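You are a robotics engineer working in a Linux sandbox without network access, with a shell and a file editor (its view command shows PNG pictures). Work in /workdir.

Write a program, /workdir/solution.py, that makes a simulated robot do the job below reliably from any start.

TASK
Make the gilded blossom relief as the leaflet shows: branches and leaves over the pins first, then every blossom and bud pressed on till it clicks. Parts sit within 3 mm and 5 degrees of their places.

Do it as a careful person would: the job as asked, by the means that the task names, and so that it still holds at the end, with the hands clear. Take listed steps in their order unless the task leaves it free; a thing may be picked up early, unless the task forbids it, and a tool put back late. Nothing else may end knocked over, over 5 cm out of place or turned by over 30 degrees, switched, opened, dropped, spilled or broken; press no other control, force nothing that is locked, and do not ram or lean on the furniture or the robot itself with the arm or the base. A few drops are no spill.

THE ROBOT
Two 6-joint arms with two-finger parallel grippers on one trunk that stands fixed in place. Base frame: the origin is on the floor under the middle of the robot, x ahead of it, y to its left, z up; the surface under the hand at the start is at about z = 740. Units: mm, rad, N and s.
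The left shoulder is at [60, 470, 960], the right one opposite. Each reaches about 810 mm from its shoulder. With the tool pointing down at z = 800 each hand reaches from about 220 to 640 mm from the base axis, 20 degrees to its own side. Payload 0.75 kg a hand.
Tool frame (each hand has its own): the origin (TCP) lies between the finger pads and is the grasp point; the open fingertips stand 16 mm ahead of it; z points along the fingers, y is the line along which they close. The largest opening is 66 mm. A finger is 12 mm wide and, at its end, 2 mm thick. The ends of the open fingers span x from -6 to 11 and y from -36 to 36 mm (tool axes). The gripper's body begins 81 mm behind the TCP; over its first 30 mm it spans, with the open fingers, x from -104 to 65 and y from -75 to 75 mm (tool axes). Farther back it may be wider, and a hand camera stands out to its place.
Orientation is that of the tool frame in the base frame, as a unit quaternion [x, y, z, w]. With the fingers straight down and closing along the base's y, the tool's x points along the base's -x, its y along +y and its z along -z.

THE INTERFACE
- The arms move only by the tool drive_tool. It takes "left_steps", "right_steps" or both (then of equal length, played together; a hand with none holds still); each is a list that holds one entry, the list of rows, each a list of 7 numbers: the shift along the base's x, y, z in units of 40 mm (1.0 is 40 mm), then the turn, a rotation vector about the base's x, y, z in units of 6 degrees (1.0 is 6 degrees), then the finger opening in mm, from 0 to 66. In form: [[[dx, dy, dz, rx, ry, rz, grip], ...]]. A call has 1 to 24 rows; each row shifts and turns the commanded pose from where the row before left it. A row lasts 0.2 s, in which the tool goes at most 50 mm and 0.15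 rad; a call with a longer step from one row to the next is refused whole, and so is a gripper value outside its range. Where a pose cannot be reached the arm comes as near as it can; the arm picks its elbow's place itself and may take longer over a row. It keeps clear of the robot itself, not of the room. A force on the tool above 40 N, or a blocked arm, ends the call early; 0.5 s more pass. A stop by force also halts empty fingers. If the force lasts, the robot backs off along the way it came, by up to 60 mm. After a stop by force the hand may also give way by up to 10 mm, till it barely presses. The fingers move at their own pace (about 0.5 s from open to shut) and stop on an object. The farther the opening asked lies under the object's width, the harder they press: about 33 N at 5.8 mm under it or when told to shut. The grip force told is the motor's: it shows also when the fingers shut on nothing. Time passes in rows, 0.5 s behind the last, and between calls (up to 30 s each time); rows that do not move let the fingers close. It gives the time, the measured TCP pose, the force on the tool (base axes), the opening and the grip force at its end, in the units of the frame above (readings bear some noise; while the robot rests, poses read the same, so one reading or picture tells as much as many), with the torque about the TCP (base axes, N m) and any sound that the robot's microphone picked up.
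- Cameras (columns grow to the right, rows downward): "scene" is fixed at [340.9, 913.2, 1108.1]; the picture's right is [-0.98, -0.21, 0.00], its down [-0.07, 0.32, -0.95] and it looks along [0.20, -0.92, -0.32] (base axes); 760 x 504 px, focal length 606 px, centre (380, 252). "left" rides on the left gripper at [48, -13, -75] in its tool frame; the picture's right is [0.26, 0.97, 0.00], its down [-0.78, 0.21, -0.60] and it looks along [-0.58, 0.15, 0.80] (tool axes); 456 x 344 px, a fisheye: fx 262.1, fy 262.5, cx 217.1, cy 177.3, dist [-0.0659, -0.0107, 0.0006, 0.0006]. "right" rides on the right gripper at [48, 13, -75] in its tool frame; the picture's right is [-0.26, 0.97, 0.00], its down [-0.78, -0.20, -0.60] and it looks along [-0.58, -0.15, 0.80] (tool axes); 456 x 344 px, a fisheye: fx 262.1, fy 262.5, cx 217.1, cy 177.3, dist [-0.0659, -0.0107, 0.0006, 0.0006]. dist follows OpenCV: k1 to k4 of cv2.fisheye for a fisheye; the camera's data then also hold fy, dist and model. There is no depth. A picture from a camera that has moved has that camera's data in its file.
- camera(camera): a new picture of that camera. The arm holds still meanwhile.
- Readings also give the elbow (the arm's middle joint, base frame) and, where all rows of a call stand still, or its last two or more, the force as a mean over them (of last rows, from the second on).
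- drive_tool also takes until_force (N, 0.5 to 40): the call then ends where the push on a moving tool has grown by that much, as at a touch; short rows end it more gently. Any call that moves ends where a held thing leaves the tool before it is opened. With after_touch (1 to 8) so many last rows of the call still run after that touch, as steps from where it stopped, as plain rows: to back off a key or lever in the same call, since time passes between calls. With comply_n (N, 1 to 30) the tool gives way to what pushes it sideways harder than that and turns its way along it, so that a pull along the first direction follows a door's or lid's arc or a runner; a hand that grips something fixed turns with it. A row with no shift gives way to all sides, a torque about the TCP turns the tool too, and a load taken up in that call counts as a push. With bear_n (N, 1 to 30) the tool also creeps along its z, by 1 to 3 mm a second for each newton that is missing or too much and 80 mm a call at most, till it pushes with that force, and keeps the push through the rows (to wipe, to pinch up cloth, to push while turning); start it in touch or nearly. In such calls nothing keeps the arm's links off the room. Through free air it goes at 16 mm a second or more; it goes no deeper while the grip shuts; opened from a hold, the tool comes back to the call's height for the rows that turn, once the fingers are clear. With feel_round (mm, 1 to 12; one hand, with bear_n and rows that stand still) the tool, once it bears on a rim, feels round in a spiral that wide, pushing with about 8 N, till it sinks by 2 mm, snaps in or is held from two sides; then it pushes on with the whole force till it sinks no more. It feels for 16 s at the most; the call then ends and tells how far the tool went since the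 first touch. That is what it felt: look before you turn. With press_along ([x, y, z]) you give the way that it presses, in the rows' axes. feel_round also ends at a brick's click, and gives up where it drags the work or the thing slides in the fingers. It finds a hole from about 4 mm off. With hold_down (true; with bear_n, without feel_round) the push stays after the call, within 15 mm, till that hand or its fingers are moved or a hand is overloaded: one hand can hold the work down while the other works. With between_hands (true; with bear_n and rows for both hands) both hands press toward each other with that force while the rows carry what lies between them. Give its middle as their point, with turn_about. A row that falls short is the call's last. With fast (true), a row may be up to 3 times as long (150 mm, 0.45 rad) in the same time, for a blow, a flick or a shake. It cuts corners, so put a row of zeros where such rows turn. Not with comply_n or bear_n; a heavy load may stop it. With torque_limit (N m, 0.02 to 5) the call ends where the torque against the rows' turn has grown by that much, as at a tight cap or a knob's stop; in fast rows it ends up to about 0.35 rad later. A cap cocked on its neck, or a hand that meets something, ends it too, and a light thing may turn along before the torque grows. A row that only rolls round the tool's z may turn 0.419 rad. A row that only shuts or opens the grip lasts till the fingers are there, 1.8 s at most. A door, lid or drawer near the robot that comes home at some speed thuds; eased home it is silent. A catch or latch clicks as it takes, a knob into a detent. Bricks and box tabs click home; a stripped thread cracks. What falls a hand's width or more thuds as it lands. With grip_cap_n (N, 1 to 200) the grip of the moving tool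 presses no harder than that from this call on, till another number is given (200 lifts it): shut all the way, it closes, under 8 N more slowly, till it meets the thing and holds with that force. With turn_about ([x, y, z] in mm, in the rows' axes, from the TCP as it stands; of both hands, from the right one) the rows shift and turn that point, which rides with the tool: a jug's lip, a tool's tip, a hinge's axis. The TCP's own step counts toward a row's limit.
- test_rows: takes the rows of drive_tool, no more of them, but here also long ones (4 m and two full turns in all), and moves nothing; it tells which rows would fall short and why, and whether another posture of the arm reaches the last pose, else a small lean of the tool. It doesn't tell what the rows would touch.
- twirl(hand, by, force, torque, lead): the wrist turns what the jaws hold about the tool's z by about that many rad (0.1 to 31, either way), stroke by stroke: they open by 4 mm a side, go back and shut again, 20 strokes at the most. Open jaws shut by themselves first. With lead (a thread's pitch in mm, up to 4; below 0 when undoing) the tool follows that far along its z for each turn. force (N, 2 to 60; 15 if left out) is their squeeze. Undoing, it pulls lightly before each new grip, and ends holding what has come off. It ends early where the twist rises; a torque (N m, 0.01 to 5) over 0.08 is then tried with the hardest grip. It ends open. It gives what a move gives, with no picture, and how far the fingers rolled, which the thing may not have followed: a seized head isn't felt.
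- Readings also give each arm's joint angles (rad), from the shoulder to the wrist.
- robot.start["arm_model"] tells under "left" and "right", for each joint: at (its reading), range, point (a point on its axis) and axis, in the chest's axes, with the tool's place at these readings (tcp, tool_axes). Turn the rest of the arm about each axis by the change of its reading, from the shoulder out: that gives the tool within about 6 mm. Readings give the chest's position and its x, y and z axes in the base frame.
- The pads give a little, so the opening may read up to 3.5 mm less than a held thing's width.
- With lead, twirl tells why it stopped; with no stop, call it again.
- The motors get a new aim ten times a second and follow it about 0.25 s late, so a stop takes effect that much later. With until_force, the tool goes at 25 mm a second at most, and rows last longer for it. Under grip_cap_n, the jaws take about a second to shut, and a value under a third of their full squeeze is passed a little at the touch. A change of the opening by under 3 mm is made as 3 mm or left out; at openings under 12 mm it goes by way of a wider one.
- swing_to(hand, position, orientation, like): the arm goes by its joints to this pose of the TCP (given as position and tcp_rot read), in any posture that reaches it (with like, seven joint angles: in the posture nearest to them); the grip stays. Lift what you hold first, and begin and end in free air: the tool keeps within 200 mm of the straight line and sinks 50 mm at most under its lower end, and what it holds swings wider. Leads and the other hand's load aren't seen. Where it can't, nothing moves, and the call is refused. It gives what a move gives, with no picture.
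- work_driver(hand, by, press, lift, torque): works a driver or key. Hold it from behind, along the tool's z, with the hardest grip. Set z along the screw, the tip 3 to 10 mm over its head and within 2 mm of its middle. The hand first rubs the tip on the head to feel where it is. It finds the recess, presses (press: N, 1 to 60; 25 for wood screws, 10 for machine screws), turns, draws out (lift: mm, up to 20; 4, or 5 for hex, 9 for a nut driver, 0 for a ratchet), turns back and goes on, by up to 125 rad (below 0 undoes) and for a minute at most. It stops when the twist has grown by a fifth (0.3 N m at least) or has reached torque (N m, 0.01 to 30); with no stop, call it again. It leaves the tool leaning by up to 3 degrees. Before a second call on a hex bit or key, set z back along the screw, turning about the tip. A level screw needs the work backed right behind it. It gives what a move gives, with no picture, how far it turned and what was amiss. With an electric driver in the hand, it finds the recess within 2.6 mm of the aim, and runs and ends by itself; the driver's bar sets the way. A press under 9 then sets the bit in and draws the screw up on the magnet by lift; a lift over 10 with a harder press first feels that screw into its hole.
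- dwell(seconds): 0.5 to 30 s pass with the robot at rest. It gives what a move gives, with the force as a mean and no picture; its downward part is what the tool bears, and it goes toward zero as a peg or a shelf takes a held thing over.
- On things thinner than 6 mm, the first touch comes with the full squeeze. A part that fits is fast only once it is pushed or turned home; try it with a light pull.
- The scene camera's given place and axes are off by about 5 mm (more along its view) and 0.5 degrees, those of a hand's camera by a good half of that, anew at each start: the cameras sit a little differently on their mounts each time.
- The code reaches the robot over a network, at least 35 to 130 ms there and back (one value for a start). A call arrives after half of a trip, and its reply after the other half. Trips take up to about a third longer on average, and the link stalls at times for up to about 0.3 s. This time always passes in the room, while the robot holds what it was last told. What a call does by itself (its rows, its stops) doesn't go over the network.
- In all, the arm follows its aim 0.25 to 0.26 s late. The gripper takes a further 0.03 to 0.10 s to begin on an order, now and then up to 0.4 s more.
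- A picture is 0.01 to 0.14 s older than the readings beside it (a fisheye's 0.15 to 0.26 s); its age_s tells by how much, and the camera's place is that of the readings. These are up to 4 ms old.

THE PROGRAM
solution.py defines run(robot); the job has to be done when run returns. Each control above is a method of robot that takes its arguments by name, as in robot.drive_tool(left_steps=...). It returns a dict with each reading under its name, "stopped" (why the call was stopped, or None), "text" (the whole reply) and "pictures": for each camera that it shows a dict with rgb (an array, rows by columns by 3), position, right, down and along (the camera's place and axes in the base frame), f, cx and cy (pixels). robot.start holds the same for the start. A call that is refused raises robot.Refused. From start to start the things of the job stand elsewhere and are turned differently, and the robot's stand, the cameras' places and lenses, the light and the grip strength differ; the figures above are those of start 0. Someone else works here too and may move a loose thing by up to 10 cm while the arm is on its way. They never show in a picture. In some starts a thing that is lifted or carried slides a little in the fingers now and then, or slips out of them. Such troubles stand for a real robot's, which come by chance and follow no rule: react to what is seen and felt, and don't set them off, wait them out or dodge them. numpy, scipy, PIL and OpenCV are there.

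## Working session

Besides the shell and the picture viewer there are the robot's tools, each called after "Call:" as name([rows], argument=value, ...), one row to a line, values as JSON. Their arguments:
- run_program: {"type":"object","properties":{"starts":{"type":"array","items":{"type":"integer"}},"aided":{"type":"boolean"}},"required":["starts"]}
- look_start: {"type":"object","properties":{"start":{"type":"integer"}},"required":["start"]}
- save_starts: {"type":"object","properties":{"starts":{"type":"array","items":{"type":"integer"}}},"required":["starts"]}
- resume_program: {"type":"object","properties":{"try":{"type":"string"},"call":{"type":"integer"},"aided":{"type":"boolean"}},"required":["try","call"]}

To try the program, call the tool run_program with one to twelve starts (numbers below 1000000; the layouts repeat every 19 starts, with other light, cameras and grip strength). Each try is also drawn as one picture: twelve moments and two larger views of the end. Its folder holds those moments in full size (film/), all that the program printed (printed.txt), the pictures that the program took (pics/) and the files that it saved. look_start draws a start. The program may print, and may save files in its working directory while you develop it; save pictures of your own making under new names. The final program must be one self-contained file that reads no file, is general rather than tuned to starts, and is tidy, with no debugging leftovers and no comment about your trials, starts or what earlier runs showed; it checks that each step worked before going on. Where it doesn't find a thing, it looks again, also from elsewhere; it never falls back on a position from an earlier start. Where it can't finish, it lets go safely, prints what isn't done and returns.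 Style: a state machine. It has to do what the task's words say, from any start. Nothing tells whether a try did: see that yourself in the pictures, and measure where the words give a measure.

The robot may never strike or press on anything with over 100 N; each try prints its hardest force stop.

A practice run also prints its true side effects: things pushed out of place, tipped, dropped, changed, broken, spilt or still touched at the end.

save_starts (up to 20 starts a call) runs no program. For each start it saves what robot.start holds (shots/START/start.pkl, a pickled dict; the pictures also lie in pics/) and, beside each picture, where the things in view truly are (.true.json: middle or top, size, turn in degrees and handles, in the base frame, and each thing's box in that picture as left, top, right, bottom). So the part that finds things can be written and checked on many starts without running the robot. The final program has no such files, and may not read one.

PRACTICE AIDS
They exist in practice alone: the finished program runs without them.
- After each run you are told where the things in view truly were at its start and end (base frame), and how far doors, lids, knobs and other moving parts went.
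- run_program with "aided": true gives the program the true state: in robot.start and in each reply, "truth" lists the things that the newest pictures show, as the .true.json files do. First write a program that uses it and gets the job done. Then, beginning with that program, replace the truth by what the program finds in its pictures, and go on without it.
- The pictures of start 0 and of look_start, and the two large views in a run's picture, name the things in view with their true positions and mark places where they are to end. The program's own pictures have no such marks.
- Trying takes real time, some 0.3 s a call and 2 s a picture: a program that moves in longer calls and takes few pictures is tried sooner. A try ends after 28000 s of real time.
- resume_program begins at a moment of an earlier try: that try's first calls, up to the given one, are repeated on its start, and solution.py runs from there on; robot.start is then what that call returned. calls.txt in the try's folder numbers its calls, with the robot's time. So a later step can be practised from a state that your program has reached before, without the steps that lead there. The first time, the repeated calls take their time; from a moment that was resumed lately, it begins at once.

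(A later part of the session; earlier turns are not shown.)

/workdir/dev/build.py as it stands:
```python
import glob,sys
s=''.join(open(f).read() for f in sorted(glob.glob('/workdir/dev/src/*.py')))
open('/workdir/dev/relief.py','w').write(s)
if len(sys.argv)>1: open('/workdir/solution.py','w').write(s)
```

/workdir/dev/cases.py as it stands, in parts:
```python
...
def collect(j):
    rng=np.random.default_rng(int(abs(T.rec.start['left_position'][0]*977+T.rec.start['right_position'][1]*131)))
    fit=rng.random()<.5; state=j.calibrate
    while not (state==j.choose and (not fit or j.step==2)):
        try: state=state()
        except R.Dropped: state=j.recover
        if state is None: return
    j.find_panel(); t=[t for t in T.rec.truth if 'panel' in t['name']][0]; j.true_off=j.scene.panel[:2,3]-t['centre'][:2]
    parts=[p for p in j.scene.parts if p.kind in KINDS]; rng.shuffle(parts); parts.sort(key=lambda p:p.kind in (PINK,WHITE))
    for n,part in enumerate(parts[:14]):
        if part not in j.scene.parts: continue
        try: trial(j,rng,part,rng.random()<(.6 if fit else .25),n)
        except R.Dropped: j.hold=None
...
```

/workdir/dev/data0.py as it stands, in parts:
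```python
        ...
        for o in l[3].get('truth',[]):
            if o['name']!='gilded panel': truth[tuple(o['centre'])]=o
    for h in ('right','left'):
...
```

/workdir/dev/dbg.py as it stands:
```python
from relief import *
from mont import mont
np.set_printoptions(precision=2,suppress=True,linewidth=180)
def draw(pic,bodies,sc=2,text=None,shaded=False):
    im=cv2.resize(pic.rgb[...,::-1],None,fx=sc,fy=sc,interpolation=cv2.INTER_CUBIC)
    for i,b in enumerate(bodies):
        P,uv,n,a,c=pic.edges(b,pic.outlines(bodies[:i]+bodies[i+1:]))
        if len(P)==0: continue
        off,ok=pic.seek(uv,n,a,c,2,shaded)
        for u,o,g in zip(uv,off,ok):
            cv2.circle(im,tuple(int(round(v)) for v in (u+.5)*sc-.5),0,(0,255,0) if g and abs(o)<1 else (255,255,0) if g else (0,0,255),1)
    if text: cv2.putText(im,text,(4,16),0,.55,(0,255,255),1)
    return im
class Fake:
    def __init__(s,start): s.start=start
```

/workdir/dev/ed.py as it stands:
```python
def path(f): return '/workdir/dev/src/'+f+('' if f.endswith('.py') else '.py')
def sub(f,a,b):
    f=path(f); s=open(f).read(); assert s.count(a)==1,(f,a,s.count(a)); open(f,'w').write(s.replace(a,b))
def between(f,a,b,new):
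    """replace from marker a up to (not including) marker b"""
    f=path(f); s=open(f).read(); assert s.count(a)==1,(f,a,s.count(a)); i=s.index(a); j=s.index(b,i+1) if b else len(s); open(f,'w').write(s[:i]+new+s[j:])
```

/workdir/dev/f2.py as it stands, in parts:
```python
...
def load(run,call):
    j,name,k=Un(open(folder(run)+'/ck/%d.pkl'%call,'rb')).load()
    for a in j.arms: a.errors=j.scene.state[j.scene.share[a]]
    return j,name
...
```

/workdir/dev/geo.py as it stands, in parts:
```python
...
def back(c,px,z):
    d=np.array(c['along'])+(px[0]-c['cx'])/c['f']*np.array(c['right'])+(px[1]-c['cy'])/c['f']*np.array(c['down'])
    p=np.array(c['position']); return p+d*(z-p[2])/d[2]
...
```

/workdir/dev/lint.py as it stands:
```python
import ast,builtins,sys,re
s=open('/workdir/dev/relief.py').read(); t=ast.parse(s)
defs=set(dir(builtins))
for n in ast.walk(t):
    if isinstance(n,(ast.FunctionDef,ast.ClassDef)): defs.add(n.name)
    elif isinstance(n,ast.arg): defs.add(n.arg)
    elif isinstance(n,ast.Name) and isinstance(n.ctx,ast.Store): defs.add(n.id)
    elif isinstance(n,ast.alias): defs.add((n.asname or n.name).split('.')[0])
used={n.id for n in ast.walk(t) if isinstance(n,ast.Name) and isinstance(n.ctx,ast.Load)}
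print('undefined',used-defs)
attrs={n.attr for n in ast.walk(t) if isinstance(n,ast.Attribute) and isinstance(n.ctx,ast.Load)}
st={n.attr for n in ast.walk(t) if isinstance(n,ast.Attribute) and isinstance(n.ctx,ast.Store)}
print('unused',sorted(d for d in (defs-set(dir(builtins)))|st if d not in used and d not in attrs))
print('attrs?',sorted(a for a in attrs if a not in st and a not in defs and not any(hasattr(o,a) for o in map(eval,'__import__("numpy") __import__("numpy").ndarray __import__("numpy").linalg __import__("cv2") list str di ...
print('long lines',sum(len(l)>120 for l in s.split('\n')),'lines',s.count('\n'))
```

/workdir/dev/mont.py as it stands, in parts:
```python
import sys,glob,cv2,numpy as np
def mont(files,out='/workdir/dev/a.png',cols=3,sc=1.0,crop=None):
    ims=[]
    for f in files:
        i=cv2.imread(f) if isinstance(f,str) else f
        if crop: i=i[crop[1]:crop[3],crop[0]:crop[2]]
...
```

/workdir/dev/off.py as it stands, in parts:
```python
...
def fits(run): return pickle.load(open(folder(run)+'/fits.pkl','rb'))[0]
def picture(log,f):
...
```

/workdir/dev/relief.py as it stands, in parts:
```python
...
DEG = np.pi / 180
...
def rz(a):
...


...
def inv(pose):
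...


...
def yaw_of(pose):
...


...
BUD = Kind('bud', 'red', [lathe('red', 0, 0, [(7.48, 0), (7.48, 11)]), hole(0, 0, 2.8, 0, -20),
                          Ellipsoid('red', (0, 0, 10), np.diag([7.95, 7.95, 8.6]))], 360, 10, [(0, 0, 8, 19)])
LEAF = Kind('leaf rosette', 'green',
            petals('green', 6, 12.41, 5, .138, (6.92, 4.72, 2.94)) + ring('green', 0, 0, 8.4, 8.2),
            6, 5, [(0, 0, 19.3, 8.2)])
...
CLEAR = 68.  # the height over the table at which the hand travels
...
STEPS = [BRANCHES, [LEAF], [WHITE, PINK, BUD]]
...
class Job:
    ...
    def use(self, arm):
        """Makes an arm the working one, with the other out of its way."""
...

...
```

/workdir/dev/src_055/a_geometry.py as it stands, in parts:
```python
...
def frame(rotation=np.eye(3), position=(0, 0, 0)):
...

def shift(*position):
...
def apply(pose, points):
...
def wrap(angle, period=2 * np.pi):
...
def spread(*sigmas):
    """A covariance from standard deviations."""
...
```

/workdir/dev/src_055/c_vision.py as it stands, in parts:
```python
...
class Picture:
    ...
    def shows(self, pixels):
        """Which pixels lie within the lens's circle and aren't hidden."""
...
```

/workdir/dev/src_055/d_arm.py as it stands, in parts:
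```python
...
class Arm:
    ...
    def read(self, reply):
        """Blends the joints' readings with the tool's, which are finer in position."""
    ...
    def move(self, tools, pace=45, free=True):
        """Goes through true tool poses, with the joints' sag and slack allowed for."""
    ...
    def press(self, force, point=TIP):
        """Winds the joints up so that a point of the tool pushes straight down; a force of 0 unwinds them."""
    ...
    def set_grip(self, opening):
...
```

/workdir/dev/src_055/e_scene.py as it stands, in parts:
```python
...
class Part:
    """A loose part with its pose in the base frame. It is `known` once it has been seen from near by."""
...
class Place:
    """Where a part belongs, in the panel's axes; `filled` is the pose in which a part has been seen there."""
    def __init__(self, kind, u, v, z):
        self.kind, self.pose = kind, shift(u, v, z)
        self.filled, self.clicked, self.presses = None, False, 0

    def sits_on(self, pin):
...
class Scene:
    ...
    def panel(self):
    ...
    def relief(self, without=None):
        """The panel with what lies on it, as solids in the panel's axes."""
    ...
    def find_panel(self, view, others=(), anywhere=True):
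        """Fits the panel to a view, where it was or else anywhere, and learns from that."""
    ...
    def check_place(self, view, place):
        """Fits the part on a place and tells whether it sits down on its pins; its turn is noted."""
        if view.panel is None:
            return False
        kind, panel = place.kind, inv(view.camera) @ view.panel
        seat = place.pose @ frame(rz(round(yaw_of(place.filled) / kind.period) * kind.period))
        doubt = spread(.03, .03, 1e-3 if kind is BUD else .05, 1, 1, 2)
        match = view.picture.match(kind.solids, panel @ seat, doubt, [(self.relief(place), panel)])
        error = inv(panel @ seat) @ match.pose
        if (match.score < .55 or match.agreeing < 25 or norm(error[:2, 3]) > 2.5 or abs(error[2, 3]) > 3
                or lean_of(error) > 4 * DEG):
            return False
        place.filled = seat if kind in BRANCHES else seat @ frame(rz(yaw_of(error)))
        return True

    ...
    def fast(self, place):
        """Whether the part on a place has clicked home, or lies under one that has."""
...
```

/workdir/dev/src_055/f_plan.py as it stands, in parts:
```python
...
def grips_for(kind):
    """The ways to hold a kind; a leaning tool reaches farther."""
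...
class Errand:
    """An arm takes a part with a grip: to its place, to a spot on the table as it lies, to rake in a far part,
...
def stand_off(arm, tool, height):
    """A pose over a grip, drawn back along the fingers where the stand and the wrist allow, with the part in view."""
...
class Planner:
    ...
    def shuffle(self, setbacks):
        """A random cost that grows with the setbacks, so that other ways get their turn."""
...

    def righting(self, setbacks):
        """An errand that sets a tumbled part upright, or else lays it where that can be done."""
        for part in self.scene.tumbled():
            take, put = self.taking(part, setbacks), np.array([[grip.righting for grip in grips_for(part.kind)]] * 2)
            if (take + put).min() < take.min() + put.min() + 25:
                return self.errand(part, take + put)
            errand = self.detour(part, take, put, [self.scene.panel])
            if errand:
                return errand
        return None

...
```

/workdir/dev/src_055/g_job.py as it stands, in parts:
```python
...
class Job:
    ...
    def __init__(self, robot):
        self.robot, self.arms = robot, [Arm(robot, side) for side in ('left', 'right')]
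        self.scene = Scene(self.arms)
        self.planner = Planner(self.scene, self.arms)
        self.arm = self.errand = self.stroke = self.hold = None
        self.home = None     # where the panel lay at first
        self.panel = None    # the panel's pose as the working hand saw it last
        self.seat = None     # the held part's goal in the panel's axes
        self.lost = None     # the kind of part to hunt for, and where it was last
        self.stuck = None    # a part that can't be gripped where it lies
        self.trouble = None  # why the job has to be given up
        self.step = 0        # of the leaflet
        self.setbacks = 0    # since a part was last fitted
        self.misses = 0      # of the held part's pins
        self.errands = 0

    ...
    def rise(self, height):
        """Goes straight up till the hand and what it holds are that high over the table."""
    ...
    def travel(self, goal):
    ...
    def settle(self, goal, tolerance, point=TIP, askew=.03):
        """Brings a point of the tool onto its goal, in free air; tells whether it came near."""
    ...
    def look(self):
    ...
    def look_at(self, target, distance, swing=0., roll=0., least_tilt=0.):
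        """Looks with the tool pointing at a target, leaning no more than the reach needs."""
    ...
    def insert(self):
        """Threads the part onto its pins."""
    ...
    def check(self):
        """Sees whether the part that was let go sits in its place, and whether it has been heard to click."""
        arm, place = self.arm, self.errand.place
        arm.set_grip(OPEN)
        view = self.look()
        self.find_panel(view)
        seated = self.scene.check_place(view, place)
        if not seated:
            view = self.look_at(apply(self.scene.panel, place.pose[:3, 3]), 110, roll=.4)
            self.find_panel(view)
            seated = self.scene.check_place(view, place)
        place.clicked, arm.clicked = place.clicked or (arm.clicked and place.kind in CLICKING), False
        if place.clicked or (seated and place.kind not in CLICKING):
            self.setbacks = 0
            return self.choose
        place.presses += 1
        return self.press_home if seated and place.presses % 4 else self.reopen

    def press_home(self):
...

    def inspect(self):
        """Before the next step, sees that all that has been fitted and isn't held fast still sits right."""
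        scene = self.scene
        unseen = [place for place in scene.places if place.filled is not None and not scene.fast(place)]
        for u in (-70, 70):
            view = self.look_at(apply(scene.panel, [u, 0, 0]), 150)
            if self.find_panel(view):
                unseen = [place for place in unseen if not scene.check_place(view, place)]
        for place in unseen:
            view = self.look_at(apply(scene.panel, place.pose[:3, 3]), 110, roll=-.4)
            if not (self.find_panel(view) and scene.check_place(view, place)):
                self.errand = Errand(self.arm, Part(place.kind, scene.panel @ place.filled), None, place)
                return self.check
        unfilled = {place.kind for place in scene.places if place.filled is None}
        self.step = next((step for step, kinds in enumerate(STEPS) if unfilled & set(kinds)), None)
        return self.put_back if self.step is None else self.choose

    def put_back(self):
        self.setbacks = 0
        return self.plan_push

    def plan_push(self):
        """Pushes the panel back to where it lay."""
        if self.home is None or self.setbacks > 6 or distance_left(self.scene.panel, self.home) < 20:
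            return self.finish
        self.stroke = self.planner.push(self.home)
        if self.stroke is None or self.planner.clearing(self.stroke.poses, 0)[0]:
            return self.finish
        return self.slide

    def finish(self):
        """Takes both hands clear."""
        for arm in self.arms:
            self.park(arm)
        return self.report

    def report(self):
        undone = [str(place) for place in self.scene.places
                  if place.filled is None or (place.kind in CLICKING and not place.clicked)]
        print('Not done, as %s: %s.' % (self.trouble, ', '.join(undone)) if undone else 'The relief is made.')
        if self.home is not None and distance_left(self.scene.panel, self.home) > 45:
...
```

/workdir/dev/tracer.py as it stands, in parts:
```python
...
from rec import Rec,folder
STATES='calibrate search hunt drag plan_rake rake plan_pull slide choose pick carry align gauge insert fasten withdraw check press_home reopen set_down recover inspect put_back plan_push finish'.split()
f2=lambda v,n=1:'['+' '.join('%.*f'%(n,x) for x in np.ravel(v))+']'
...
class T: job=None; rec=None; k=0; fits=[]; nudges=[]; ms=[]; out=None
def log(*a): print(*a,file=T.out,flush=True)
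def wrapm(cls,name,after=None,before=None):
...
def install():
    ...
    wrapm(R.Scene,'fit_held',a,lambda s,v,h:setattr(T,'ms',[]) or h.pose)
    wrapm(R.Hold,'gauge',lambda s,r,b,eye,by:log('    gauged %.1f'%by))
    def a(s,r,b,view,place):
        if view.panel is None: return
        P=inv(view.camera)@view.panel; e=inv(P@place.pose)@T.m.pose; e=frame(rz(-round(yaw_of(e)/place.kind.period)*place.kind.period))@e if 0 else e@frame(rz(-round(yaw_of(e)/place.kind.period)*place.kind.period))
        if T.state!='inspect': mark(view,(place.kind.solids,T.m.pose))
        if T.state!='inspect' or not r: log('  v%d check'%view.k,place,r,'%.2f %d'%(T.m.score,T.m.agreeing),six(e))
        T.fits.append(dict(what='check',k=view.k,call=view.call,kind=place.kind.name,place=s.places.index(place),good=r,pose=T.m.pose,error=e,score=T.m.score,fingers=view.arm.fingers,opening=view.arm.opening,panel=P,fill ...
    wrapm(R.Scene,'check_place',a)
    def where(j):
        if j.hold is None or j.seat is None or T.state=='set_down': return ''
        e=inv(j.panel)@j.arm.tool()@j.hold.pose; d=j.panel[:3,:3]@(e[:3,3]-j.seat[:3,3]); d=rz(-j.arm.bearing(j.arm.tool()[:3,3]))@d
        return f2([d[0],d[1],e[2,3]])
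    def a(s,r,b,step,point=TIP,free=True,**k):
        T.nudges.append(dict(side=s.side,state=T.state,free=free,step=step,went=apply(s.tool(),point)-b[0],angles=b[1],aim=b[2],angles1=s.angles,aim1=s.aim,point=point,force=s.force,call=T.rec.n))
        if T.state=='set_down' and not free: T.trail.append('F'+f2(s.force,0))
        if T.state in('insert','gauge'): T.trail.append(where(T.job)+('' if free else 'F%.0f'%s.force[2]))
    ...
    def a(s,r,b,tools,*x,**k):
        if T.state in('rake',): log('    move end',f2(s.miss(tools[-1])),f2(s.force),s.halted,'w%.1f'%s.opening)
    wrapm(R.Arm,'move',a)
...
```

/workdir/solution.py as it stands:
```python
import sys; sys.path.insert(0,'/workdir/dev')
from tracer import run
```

```bash
cd /workdir/dev; cat > z2.py <<'EOF'
import glob,pickle,sys,collections
from dbg import *
import relief as R
res=collections.defaultdict(list)
for f in sorted(glob.glob('../runs/0[345]*/fits.pkl')):
    try: fits,_=pickle.load(open(f,'rb'))
    except Exception as e: continue
    last={}
    for d in fits:
        if d['what']=='check' and d['good']: last[d['place']]=d
    for d in last.values(): res[d['kind']].append((yaw_of(d['error'])/DEG,f.split('/')[2],d['place']))
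for k,v in res.items():
    a=np.array([x[0] for x in v]); print(k,len(a),'mean %.2f sd %.2f'%(a.mean(),a.std()),[(round(x[0],1),)+x[1:] for x in sorted(v,key=lambda x:-abs(x[0]))[:5]])
EOF
python3 z2.py; grep -c PRESS_HOME ../runs/0[345]*/trace.txt | grep -v ":0"; ls -d ../runs/0[345]*/trace.txt | wc -l
```

```text
bud 132 mean -0.00 sd 0.00 [(np.float64(-0.0), '048_start78', 7), (np.float64(0.0), '032_start47', 7), (np.float64(0.0), '032_start43', 7), (np.float64(0.0), '032_start51', 7), (np.float64(-0.0), '048_start273', 9)]
pink blossom 221 mean -0.22 sd 0.72 [(np.float64(2.7), '038_start79', 11), (np.float64(-2.2), '032_start40', 10), (np.float64(2.1), '038_start75', 10), (np.float64(-1.9), '038_start80', 10), (np.float64(-1.8), '032_start40', 11)]
thick branch 57 mean 0.24 sd 0.25 [(np.float64(0.7), '036_start56', 0), (np.float64(0.7), '048_start259', 0), (np.float64(0.6), '037_start61', 0), (np.float64(0.6), '048_start328', 0), (np.float64(0.6), '038_start79', 0)]
long branch 57 mean 0.18 sd 0.26 [(np.float64(0.8), '048_start271', 1), (np.float64(0.7), '032_start46', 1), (np.float64(0.6), '037_start59', 1), (np.float64(0.6), '038_start80', 1), (np.float64(0.6), '048_start273', 1)]
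forked branch 57 mean 0.07 sd 0.18 [(np.float64(0.8), '037_start61', 2), (np.float64(-0.5), '032_start46', 2), (np.float64(0.4), '048_start316', 2), (np.float64(-0.3), '056_start420', 2), (np.float64(0.3), '038_start72', 2)]
bent branch 57 mean 0.41 sd 0.30 [(np.float64(1.2), '032_start51', 3), (np.float64(1.0), '048_start273', 3), (np.float64(0.9), '038_start80', 3), (np.float64(0.9), '037_start64', 3), (np.float64(0.8), '032_start48', 3)]
leaf rosette 169 mean 0.09 sd 0.45 [(np.float64(-1.7), '032_start48', 5), (np.float64(1.7), '048_start223', 5), (np.float64(1.6), '037_start62', 5), (np.float64(1.2), '038_start71', 4), (np.float64(1.1), '038_start72', 4)]
white blossom 220 mean 0.40 sd 0.90 [(np.float64(3.6), '048_start328', 15), (np.float64(3.1), '050_start404', 15), (np.float64(3.0), '048_start316', 15), (np.float64(2.6), '037_start65', 15), (np.float64(2.6), '037_start62', 15)]
../runs/032_start40/trace.txt:1
../runs/032_start49/trace.txt:11
../runs/048_start273/trace.txt:1
../runs/048_start295/trace.txt:2
../runs/048_start328/trace.txt:1
../runs/048_start76/trace.txt:1
74
```

```bash
cd /workdir/dev; cat >> z2.py <<'EOF'
by=collections.defaultdict(list)
for k,v in res.items():
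    for y,r,p in v: by[p].append(y)
for p in sorted(by): print(p,len(by[p]),'%.2f %.2f'%(np.mean(by[p]),np.std(by[p])),np.round([min(by[p]),max(by[p])],1))
EOF
python3 z2.py | tail -20; for r in 048_start328 050_start404 048_start316; do grep -B14 "check white blossom at (-105" ../runs/$r/trace.txt | cut -c1-420 | grep -v "^#" ; echo; done
```

```text
0 57 0.24 0.25 [-0.5  0.7]
1 57 0.18 0.26 [-0.4  0.8]
2 57 0.07 0.18 [-0.5  0.8]
3 57 0.41 0.30 [-0.1  1.2]
4 57 0.03 0.44 [-0.8  1.2]
5 55 0.24 0.52 [-1.7  1.7]
6 57 0.00 0.34 [-0.7  0.8]
7 43 -0.00 0.00 [-0.  0.]
8 45 0.00 0.00 [-0.  0.]
9 44 -0.00 0.00 [-0.  0.]
10 44 -0.12 0.98 [-2.2  2.1]
11 44 -0.31 0.80 [-1.8  2.7]
12 45 -0.50 0.53 [-1.2  1.2]
13 44 0.12 0.58 [-1.7  1.6]
14 44 -0.29 0.44 [-1.5  0.4]
15 44 1.44 0.83 [0.2 3.6]
16 44 0.11 0.79 [-1.5  1.8]
17 44 0.77 0.62 [-1.3  2.1]
18 44 -0.29 0.36 [-1.1  0.7]
19 44 -0.04 0.47 [-0.9  1. ]
  v103 refit True 0.94 168 [0.0 -0.2 -0.0 -0.5 -0.0 0.4]
    shut 32.0
CARRY #619 t742 sb0
ALIGN #621 t747 sb0
  v104 held 0.75 150 w32.0* [-1.2 0.9 -0.7 -0.1 -1.3 0.5]
  v105 held 0.82 160 w32.0 [0.3 -0.1 0.2 0.2 -0.0 -0.1]
INSERT #626 t750 sb0
FASTEN #632 t756 sb0
  v106 held 0.88 146 w32.0 [0.1 -0.1 0.1 0.1 0.1 -0.0]
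  v106 panel True 0.73 458 [343.1 -39.6 741.0 -87.4] [0.2 -0.1 -0.1 -0.1 -0.1 -0.2] 
   #636 drive_tool None ['heard: snap']
    [-2.0 -0.4 42.2] [-1.7 0.3 39.2] [-2.2 0.4 37.0]F2 [-1.4 0.2 35.3]F3 [-0.3 -0.2 33.0]F3 [-0.1 0.1 31.1]F3 P7[-0.5 -0.4 30.4][2 10 7] P12[-1.3 -0.6 29.2][1 10 13]!
    end[-1.6 -0.0 29.1]
CHECK #640 t764 sb0
  v107 check white blossom at (-105, -70) True 0.95 174 [-0.2 -0.2 3.6 -1.0 -0.1 -1.2]

  v103 refit True 0.97 127 [-0.0 0.0 0.3 -0.2 -1.3 0.0]
  v104 refit True 0.89 143 [-0.0 -0.1 -0.0 -0.6 -0.1 0.4]
    shut 32.2
CARRY #671 t802 sb0
ALIGN #673 t808 sb0
  v105 held 0.79 139 w32.2 [-0.7 0.8 -0.3 0.1 -0.3 1.3]
  v106 held 0.82 138 w32.2 [-0.0 -0.3 -0.1 0.5 -0.3 -0.4]
INSERT #680 t813 sb0
FASTEN #690 t823 sb0
  v107 held 0.83 121 w32.2 [0.6 -0.0 0.0 -0.2 0.3 0.2]
   #694 drive_tool None ['heard: snap']
    [-2.4 1.1 40.8] [-1.4 0.8 42.5] [-0.4 -1.7 40.7] [-0.3 -0.8 40.7] [-1.5 0.1 39.1] [-1.1 0.7 36.7]F2 [-0.8 0.8 35.1]F6 [0.3 0.6 34.4]F3 [0.5 0.2 32.3]F3 [0.7 0.1 30.3]F2 P7[0.1 0.2 29.1][-1 5 8] P12[-0.6 -0.1 28.1][1 9 14]!
    end[-0.6 0.2 27.9]
CHECK #698 t830 sb0
  v108 check white blossom at (-105, -70) True 0.95 165 [-0.4 -0.3 3.1 -0.6 -0.4 -1.0]

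    shut 32.3
CARRY #660 t825 sb0
ALIGN #662 t832 sb0
  v113 held 0.72 126 w32.3* [-0.8 -0.9 0.3 1.3 -0.5 1.1]
  v114 held 0.85 151 w32.3 [0.3 -0.2 -1.2 0.1 0.1 -0.0]
  v114 panel True 0.74 493 [360.7 -38.9 740.1 -95.3] [-0.1 0.1 0.1 -0.2 0.3 -0.5] 
INSERT #669 t837 sb0
FASTEN #679 t848 sb0
  v115 held 0.89 159 w32.3 [0.1 0.5 1.1 -0.0 -0.1 -0.1]
  v115 panel True 0.68 458 [360.3 -38.8 740.2 -95.4] [-0.0 -0.0 -0.2 0.1 -0.7 -0.9] 
   #683 drive_tool None ['heard: snap']
    [-1.5 -0.1 42.6] [-1.8 0.2 38.3] [-2.4 0.2 38.2] [-2.1 0.2 38.3] [-2.0 0.2 38.5] [-1.1 -0.0 36.4]F2 [0.9 -0.1 36.3]F1 [-0.5 0.1 33.0]F1 [-0.5 0.1 31.6]F2 P7[-0.2 -0.4 30.5][2 6 10] P12[-0.1 -0.6 29.7][-2 2 14]!
    end[-0.2 -0.5 29.6]
CHECK #687 t856 sb0
  v116 check white blossom at (-105, -70) True 0.94 172 [-0.5 -0.3 3.0 -1.0 -0.2 -1.0]
```

```bash
cd /workdir/dev; cat > /tmp/e2.py <<'EOF'
import sys; sys.path.insert(0,'/workdir/dev')
from ed import sub,between
sub('e_scene',"""        self.filled, self.clicked, self.presses = None, False, 0
""","""        self.filled, self.clicked, self.presses, self.twists = None, False, 0, 0

    @property
    def askew(self):
        \"\"\"How far the part on it is turned from the way the leaflet shows.\"\"\"
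        return 0. if self.filled is None else wrap(yaw_of(self.filled), self.kind.period)
""")
sub('e_scene',"""        kind, panel = place.kind, inv(view.camera) @ view.panel
        seat = place.pose @ frame(rz(round(yaw_of(place.filled) / kind.period) * kind.period))
        doubt = spread(.03, .03, 1e-3 if kind is BUD else .05, 1, 1, 2)
        match = view.picture.match(kind.solids, panel @ seat, doubt, [(self.relief(place), panel)])
        error = inv(panel @ seat) @ match.pose
""","""        kind, panel = place.kind, inv(view.camera) @ view.panel
        seat = place.pose @ frame(rz(yaw_of(place.filled) - place.askew))
        doubt = spread(.03, .03, 1e-3 if kind is BUD else .05, 1, 1, 2)
        guesses = [panel @ seat @ frame(rz(turn * DEG)) for turn in ((0, 15, -15, 30) if kind is LEAF else (0,))]
        match = max((view.picture.match(kind.solids, guess, doubt, [(self.relief(place), panel)]) for guess in guesses),
                    key=lambda rival: rival.merit)
        error = inv(panel @ seat) @ match.pose
""")
sub('f_plan',"""    def righting(self, setbacks):""","""    def turning(self, place):
        \"\"\"An arm, a grip and the tool's pose in the part's axes, with which the part on a place can be turned back.\"\"\"
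        pose, columns, ways = self.scene.panel @ place.filled, self.columns(place), []
        for arm, grip, turn in product(self.arms, grips_for(place.kind), place.kind.turns):
            tools = [pose @ frame(rz(yaw)) @ turn @ grip.tool for yaw in (0, -place.askew)]
            cost = grip.cost + max(self.cost(arm, tool, grip, columns) for tool in tools)
            ways.append((cost + 2 * self.shuffle(place.twists - 1), arm, grip, turn @ grip.tool))
        cost, *way = min(ways, key=first)
        return way if cost < np.inf else None

    def righting(self, setbacks):""")
sub('g_job',"""        return self.press_home if seated and place.presses % 4 else self.reopen
""","""        return self.press_home if seated and abs(place.askew) < 4 * DEG and place.presses % 4 else self.reopen
""")
between('g_job',"    def inspect(self):","    def put_back(self):",'''    def inspect(self):
        """Before the next step, sees that all that has been fitted and could have shifted still sits right."""
        scene = self.scene
        unseen = [place for place in scene.places
                  if place.filled is not None and (place.kind is LEAF or not scene.fast(place))]
        for u in (-70, 70):
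            view = self.look_at(apply(scene.panel, [u, 0, 0]), 150)
            if self.find_panel(view):
                unseen = [place for place in unseen if not scene.check_place(view, place)]
        for place in unseen:
            view = self.look_at(apply(scene.panel, place.pose[:3, 3]), 110, roll=-.4)
            if not ((self.find_panel(view) and scene.check_place(view, place)) or scene.fast(place)):
                self.errand = Errand(self.arm, Part(place.kind, scene.panel @ place.filled), None, place)
                return self.check
        for place in scene.places:
            if place.kind is LEAF and abs(place.askew) > 3 * DEG and place.twists < 6 and not self.trouble:
                self.turned = place
                return self.straighten
        unfilled = {place.kind for place in scene.places if place.filled is None}
        self.step = next((step for step, kinds in enumerate(STEPS) if unfilled & set(kinds)), None)
        return self.put_back if self.step is None else self.choose

    def straighten(self):
        """Grips a rosette that has got turned on its pin, and turns it back."""
        place = self.turned

        def seen_askew():
            view = self.look()
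            return self.find_panel(view) and self.scene.check_place(view, place) and abs(place.askew) > 1.5 * DEG

        place.twists += 1
        way = self.planner.turning(place)
        if way is None:
            return self.inspect
        arm, grip, tool = way
        self.use(arm)
        arm.grip = grip.opening
        self.travel(stand_off(arm, self.scene.panel @ place.filled @ tool, 45))
        if seen_askew():
            tool = self.panel @ place.filled @ tool
            if self.settle(shift(0, 0, 25) @ tool, 2) and self.settle(shift(0, 0, 1) @ tool, 1):
                for _ in range(3):
                    pin = self.panel @ place.pose
                    arm.set_grip(0)
                    arm.move([pin @ frame(rz(-place.askew)) @ inv(pin) @ arm.tool()], 5, free=False)
                    arm.press(0)
                    arm.set_grip(grip.opening)
                    if not seen_askew():
                        break
        self.rise(CLEAR)
        return self.inspect

''')
sub('g_job',"""        self.trouble = None  # why""","""        self.turned = None   # a place whose rosette sits askew
        self.trouble = None  # why""")
EOF
python3 /tmp/e2.py; python3 build.py; python3 lint.py; cat rec.py
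```

```text
undefined set()
unused ['_', '__str__']
attrs? ['Refused', 'as_matrix', 'as_rotvec', 'default_rng', 'drive_tool', 'from_matrix', 'from_quat', 'uniform']
long lines 0 lines 2276
"""dev only: wraps the robot, records everything"""
import pickle,time,glob,cv2,numpy as np
def folder(run):
    return '/workdir/runs/'+run if isinstance(run,str) else glob.glob('/workdir/runs/%03d_*'%run)[0]
class Lazy(dict):
    def __missing__(s,k):
        if k!='rgb': raise KeyError(k)
        return cv2.imread(s['file'])[...,::-1].copy()
def load(run):
    import os
    log=pickle.load(open(folder(run)+'/log.pkl','rb'))
    files=sorted(glob.glob(folder(run)+'/pics/*.png'),key=lambda f:int(os.path.basename(f).split('_')[0]))
    todo=[(r,cam) for name,k,r in log for cam,p in r.get('pictures',{}).items() if 'rgb' not in p]
    for (r,cam),f in zip(todo[::-1],files[::-1]):
        assert cam in f; r['pictures'][cam]=Lazy(r['pictures'][cam],file=f)
    return log
class Rec:
    def __init__(s,robot,say=print):
        s.say=say; s.first=0
        s.robot=robot; s.start=robot.start; s.Refused=robot.Refused; s.log=[('start',None,robot.start)]; s.last=robot.start; s.n=0; s.truth=robot.start.get('truth')
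    def __getattr__(s,name):
        f=getattr(s.robot,name)
        def call(**k):
            r=f(**k); s.n+=1; s.truth=r.get('truth') or s.truth
            s.log.append((name,k,dict(r,truth=r.get('truth') if name=='camera' else None,pictures={c:{a:b for a,b in p.items() if a!='rgb'} for c,p in r.get('pictures',{}).items()})))
            if 'clock' in r: s.last=r
            extra=[l for l in r['text'].split('\n') if not l.startswith(('stops so far','stopped in','clock','left_','right_','chest','left joints','right joints'))]
            if name!='camera' and (extra or r['stopped']): s.say('   #%d'%s.n,name,r['stopped'],extra)
            return r
        return call
    def save(s): pickle.dump([s.log[0]]*s.first+s.log,open('log.pkl','wb'))
```

```bash
cd /workdir/dev; python3 - <<'EOF'
s=open('tracer.py').read()
s=s.replace("inspect put_back","inspect straighten put_back")
s=s.replace("""        if view.panel is None: return
        P=inv""","""        if view.panel is None: return
        T.m=max(T.ms,key=lambda m:m.merit)
        P=inv""")
s=s.replace("if T.state!='inspect' or not r: log(","if T.state!='inspect' or not r or place.kind is R.LEAF: log(")
s=s.replace("wrapm(R.Scene,'check_place',a)","wrapm(R.Scene,'check_place',a,lambda *x:setattr(T,'ms',[]))")
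s=s.replace("if T.state in('rake',): log(","if T.state in('rake',) or (T.state=='straighten' and k.get('free') is False): log(")
open('tracer.py','w').write(s)
EOF
cat > xt.py <<'EOF'
"""dev only: after the job, turns rosettes off on purpose and lets the program put them right"""
import tracer
from tracer import *
tracer.checkpoint=lambda *a:None
R.Place.askew=property(lambda s:0. if s.filled is None else wrap(yaw_of(s.filled)-getattr(s,'bias',0),s.kind.period))
def truth(j,what):
    tr=T.rec.truth or []; P=[t for t in tr if t['name']=='gilded panel']
    if P:
        c,y=np.array(P[0]['centre']),P[0]['yaw'] if 'yaw' in P[0] else P[0]['turn']
        out=[]
        for t in tr:
            if t['name']=='leaf rosette' or (what.startswith('bl') and 'blossom' in t['name']):
                per=60 if t['name']=='leaf rosette' else 72; l=rz(-y*DEG)@(np.array(t['centre'])-c); ty=t['yaw'] if 'yaw' in t else t['turn']
                out.append('(%.0f,%.0f,%.0f)%+.0f'%(*l,(ty-y+per/2)%per-per/2))
        log('TRUTH',what,*sorted(out))
def setup(j):
    rng=np.random.default_rng(int(abs(j.robot.start['left_position'][0])*10)); leaves=[p for p in j.scene.places if p.kind is R.LEAF]
    rounds=[(5,12),(12,29)]; back=j.put_back
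    def put_back():
        truth(j,'after')
        if not rounds:
            return back
        lo,hi=rounds.pop(0)
        for p in leaves:
            p.bias=rng.uniform(lo,hi)*rng.choice([-1,1])*DEG; p.twists=0; log('DISTURB',p,'%.0f'%(p.bias/DEG)); j.turned=p; j.straighten()
            p.bias=0; p.twists=0; p.filled=p.pose
        j.look_at(j.scene.panel[:2,3],200); truth(j,'disturbed')
        return j.inspect
    j.put_back=put_back; j.run()
def run(robot): tracer.run(robot,setup)
EOF
python3 - <<'EOF'
import json,glob
print(json.load(open(glob.glob('/workdir/shots/200/*scene*.true.json')[0] if glob.glob('/workdir/shots/200/*scene*.true.json') else glob.glob('/workdir/shots/200/**/*.true.json',recursive=True)[0]))[:2])
EOF
echo "import sys; sys.path.insert(0,'/workdir/dev')
from xt import run" > ../solution.py; python3 -c "import xt"
```

```text
Traceback (most recent call last):
  File "<stdin>", line 2, in <module>
KeyError: slice(None, 2, None)
```

```bash
cd /workdir/dev; python3 - <<'EOF'
import pickle
log=pickle.load(open('../runs/056_start420/log.pkl','rb'))
print([r['truth'] for n,k,r in log if r.get('truth')][-1][:2])
EOF
```

```text
[{'name': 'gilded panel', 'centre': [545.0, 6.0, 758.0], 'size': [300.0, 220.0, 36.0], 'yaw': -91.0, 'tilt': 0, 'foot_top_z': [740.0, 776.0]}, {'name': 'thick branch', 'centre': [486.0, 88.0, 764.0], 'size': [132.0, 91.0, 9.0], 'yaw': -91.0, 'tilt': 0, 'foot_top_z': [760.0, 769.0]}]
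```

Call:
run_program(starts=[421,404,78,418], aided=true)

```text
start 421: the program ran to its end; ended at 1566 s after 1326 calls; force stops 0; side effects: none; picture: runs/057_start421/film.png
truly, at the start (base frame, mm): gilded panel middle [549.0, 2.0, 758.0], turned -90.0 degrees; thick branch middle [470.0, 272.0, 744.0], turned -101.0 degrees; long branch middle [631.0, 319.0, 744.0], turned -113.0 degrees; forked branch middle [503.0, 479.0, 744.0], turned -71.0 degrees; bent branch middle [404.0, 299.0, 744.0], turned -102.0 degrees; leaf rosette middle [634.0, 207.0, 744.0], turned -76.0 degrees; leaf rosette middle [729.0, 231.0, 744.0], turned -71.0 degrees; leaf rosette middle [674.0, 308.0, 744.0], turned -75.0 degrees; white blossom middle [341.0, -80.0, 747.0], turned -120.0 degrees; white blossom middle [532.0, -265.0, 747.0], turned -63.0 degrees; white blossom middle [687.0, -340.0, 747.0], turned -60.0 degrees; white blossom middle [396.0, -397.0, 747.0], turned -32.0 degrees; white blossom middle [644.0, -228.0, 747.0], turned 36.0 degrees; pink blossom middle [372.0, -168.0, 747.0], turned 45.0 degrees; pink blossom middle [580.0, -326.0, 747.0], turned 83.0 degrees; pink blossom middle [582.0, -206.0, 747.0], turned 122.0 degrees
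truly, at the end (base frame, mm): gilded panel middle [549.0, -5.0, 758.0], turned -92.0 degrees; thick branch middle [491.0, 77.0, 764.0], turned -92.0 degrees; long branch middle [586.0, -69.0, 764.0], turned -92.0 degrees; forked branch middle [576.0, 72.0, 764.0], turned -92.0 degrees; bent branch middle [505.0, -64.0, 764.0], turned -92.0 degrees; leaf rosette middle [609.0, 13.0, 764.0], turned -91.0 degrees; leaf rosette middle [546.0, -90.0, 764.0], turned -152.0 degrees; leaf rosette middle [463.0, 37.0, 764.0], turned 148.0 degrees; white blossom middle [515.0, 41.0, 776.0], turned -91.0 degrees; white blossom middle [494.0, -29.0, 776.0], turned -20.0 degrees; white blossom middle [606.0, 68.0, 776.0], turned -17.0 degrees; white blossom middle [597.0, -81.0, 776.0], turned 53.0 degrees; white blossom middle [482.0, 102.0, 776.0], turned 127.0 degrees; pink blossom middle [633.0, -37.0, 776.0], turned 53.0 degrees; pink blossom middle [547.0, 83.0, 776.0], turned 124.0 degrees; pink blossom middle [589.0, 119.0, 776.0], turned -164.0 degrees
The relief is made.
calls 1326 views 220 clock 1565.7 cpu 101 wall 1892

start 404: the program ran to its end; ended at 1642 s after 1357 calls; force stops 0; side effects: none; picture: runs/057_start404/film.png
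truly, at the start (base frame, mm): gilded panel middle [496.0, 37.0, 758.0], turned -83.0 degrees; thick branch middle [438.0, 298.0, 744.0], turned -114.0 degrees; long branch middle [595.0, 317.0, 744.0], turned -124.0 degrees; forked branch middle [489.0, 496.0, 744.0], turned -77.0 degrees; bent branch middle [527.0, 316.0, 744.0], turned -98.0 degrees; leaf rosette middle [669.0, 215.0, 744.0], turned -109.0 degrees; leaf rosette middle [664.0, 294.0, 744.0], turned -79.0 degrees; leaf rosette middle [724.0, 319.0, 744.0], turned -68.0 degrees; white blossom middle [319.0, -79.0, 747.0], turned -103.0 degrees; white blossom middle [511.0, -262.0, 747.0], turned -49.0 degrees; white blossom middle [711.0, -226.0, 747.0], turned -56.0 degrees; white blossom middle [320.0, -296.0, 747.0], turned -24.0 degrees; white blossom middle [649.0, -183.0, 747.0], turned 34.0 degrees; pink blossom middle [416.0, -191.0, 747.0], turned 72.0 degrees; pink blossom middle [515.0, -375.0, 747.0], turned 117.0 degrees; pink blossom middle [569.0, -198.0, 747.0], turned 123.0 degrees
truly, at the end (base frame, mm): gilded panel middle [488.0, 23.0, 758.0], turned -86.0 degrees; thick branch middle [422.0, 99.0, 764.0], turned -86.0 degrees; long branch middle [531.0, -37.0, 764.0], turned -86.0 degrees; forked branch middle [508.0, 102.0, 764.0], turned -86.0 degrees; bent branch middle [450.0, -40.0, 764.0], turned -86.0 degrees; leaf rosette middle [398.0, 56.0, 764.0], turned 155.0 degrees; leaf rosette middle [546.0, 47.0, 764.0], turned -146.0 degrees; leaf rosette middle [493.0, -62.0, 764.0], turned 93.0 degrees; white blossom middle [435.0, -6.0, 776.0], turned -86.0 degrees; white blossom middle [450.0, 65.0, 776.0], turned -18.0 degrees; white blossom middle [538.0, 101.0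, 776.0], turned 58.0 degrees; white blossom middle [543.0, -49.0, 776.0], turned 58.0 degrees; white blossom middle [411.0, 123.0, 776.0], turned 132.0 degrees; pink blossom middle [444.0, -71.0, 776.0], turned 130.0 degrees; pink blossom middle [575.0, -1.0, 776.0], turned 131.0 degrees; pink blossom middle [477.0, 110.0, 776.0], turned 130.0 degrees
The relief is made.
calls 1357 views 221 clock 1642.1 cpu 106 wall 1932

start 78: the program ran to its end; ended at 1790 s after 1548 calls; force stops 0; side effects: none; picture: runs/057_start78/film.png
truly, at the start (base frame, mm): gilded panel middle [550.0, 16.0, 758.0], turned -92.0 degrees; thick branch middle [382.0, 278.0, 744.0], turned -149.0 degrees; long branch middle [622.0, 291.0, 744.0], turned -122.0 degrees; forked branch middle [441.0, 474.0, 744.0], turned -100.0 degrees; bent branch middle [510.0, 308.0, 744.0], turned -85.0 degrees; leaf rosette middle [696.0, 215.0, 744.0], turned -89.0 degrees; leaf rosette middle [686.0, 289.0, 744.0], turned -63.0 degrees; leaf rosette middle [680.0, 388.0, 744.0], turned -32.0 degrees; white blossom middle [355.0, -162.0, 747.0], turned -67.0 degrees; white blossom middle [447.0, -190.0, 747.0], turned -29.0 degrees; white blossom middle [502.0, -255.0, 747.0], turned -4.0 degrees; white blossom middle [428.0, -422.0, 747.0], turned -25.0 degrees; white blossom middle [642.0, -221.0, 747.0], turned 20.0 degrees; pink blossom middle [440.0, -249.0, 747.0], turned 65.0 degrees; pink blossom middle [564.0, -309.0, 747.0], turned 107.0 degrees; pink blossom middle [576.0, -219.0, 747.0], turned 109.0 degrees
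truly, at the end (base frame, mm): gilded panel middle [543.0, 5.0, 758.0], turned -95.0 degrees; thick branch middle [489.0, 90.0, 764.0], turned -95.0 degrees; long branch middle [576.0, -60.0, 764.0], turned -95.0 degrees; forked branch middle [575.0, 81.0, 764.0], turned -95.0 degrees; bent branch middle [496.0, -51.0, 764.0], turned -95.0 degrees; leaf rosette middle [536.0, -79.0, 764.0], turned -155.0 degrees; leaf rosette middle [604.0, 20.0, 764.0], turned -155.0 degrees; leaf rosette middle [459.0, 52.0, 764.0], turned -155.0 degrees; white blossom middle [512.0, 53.0, 776.0], turned -22.0 degrees; white blossom middle [587.0, -73.0, 776.0], turned 49.0 degrees; white blossom middle [482.0, 116.0, 776.0], turned 50.0 degrees; white blossom middle [487.0, -15.0, 776.0], turned 49.0 degrees; white blossom middle [604.0, 76.0, 776.0], turned -25.0 degrees; pink blossom middle [486.0, -80.0, 776.0], turned 120.0 degrees; pink blossom middle [626.0, -31.0, 776.0], turned 122.0 degrees; pink blossom middle [545.0, 94.0, 776.0], turned 121.0 degrees
The relief is made.
calls 1548 views 229 clock 1790.0 cpu 103 wall 2227

start 418: the program ran to its end; ended at 1946 s after 1570 calls; force stops 0; side effects: none; picture: runs/057_start418/film.png
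truly, at the start (base frame, mm): gilded panel middle [536.0, -75.0, 758.0], turned -91.0 degrees; thick branch middle [387.0, 198.0, 744.0], turned -126.0 degrees; long branch middle [606.0, 191.0, 744.0], turned -132.0 degrees; forked branch middle [356.0, 370.0, 744.0], turned -98.0 degrees; bent branch middle [528.0, 211.0, 744.0], turned -83.0 degrees; leaf rosette middle [620.0, 125.0, 744.0], turned -111.0 degrees; leaf rosette middle [696.0, 197.0, 744.0], turned -66.0 degrees; leaf rosette middle [710.0, 306.0, 744.0], turned 0.0 degrees; white blossom middle [366.0, -298.0, 747.0], turned -85.0 degrees; white blossom middle [505.0, -373.0, 747.0], turned -57.0 degrees; white blossom middle [579.0, -425.0, 747.0], turned -44.0 degrees; white blossom middle [502.0, -548.0, 747.0], turned -11.0 degrees; white blossom middle [736.0, -284.0, 747.0], turned 12.0 degrees; pink blossom middle [442.0, -322.0, 747.0], turned 53.0 degrees; pink blossom middle [395.0, -411.0, 747.0], turned 94.0 degrees; pink blossom middle [614.0, -294.0, 747.0], turned 122.0 degrees
truly, at the end (base frame, mm): gilded panel middle [522.0, -63.0, 758.0], turned -93.0 degrees; thick branch middle [465.0, 21.0, 764.0], turned -93.0 degrees; long branch middle [557.0, -128.0, 764.0], turned -93.0 degrees; forked branch middle [551.0, 13.0, 764.0], turned -93.0 degrees; bent branch middle [477.0, -121.0, 764.0], turned -93.0 degrees; leaf rosette middle [582.0, -46.0, 764.0], turned -153.0 degrees; leaf rosette middle [436.0, -19.0, 764.0], turned -34.0 degrees; leaf rosette middle [517.0, -147.0, 764.0], turned -34.0 degrees; white blossom middle [466.0, -85.0, 776.0], turned -21.0 degrees; white blossom middle [489.0, -16.0, 776.0], turned 52.0 degrees; white blossom middle [457.0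, 45.0, 776.0], turned 52.0 degrees; white blossom middle [568.0, -140.0, 776.0], turned 123.0 degrees; white blossom middle [581.0, 9.0, 776.0], turned 52.0 degrees; pink blossom middle [468.0, -150.0, 776.0], turned 123.0 degrees; pink blossom middle [529.0, -83.0, 776.0], turned -165.0 degrees; pink blossom middle [521.0, 25.0, 776.0], turned 123.0 degrees
The relief is made.
calls 1570 views 254 clock 1945.8 cpu 128 wall 2204
```

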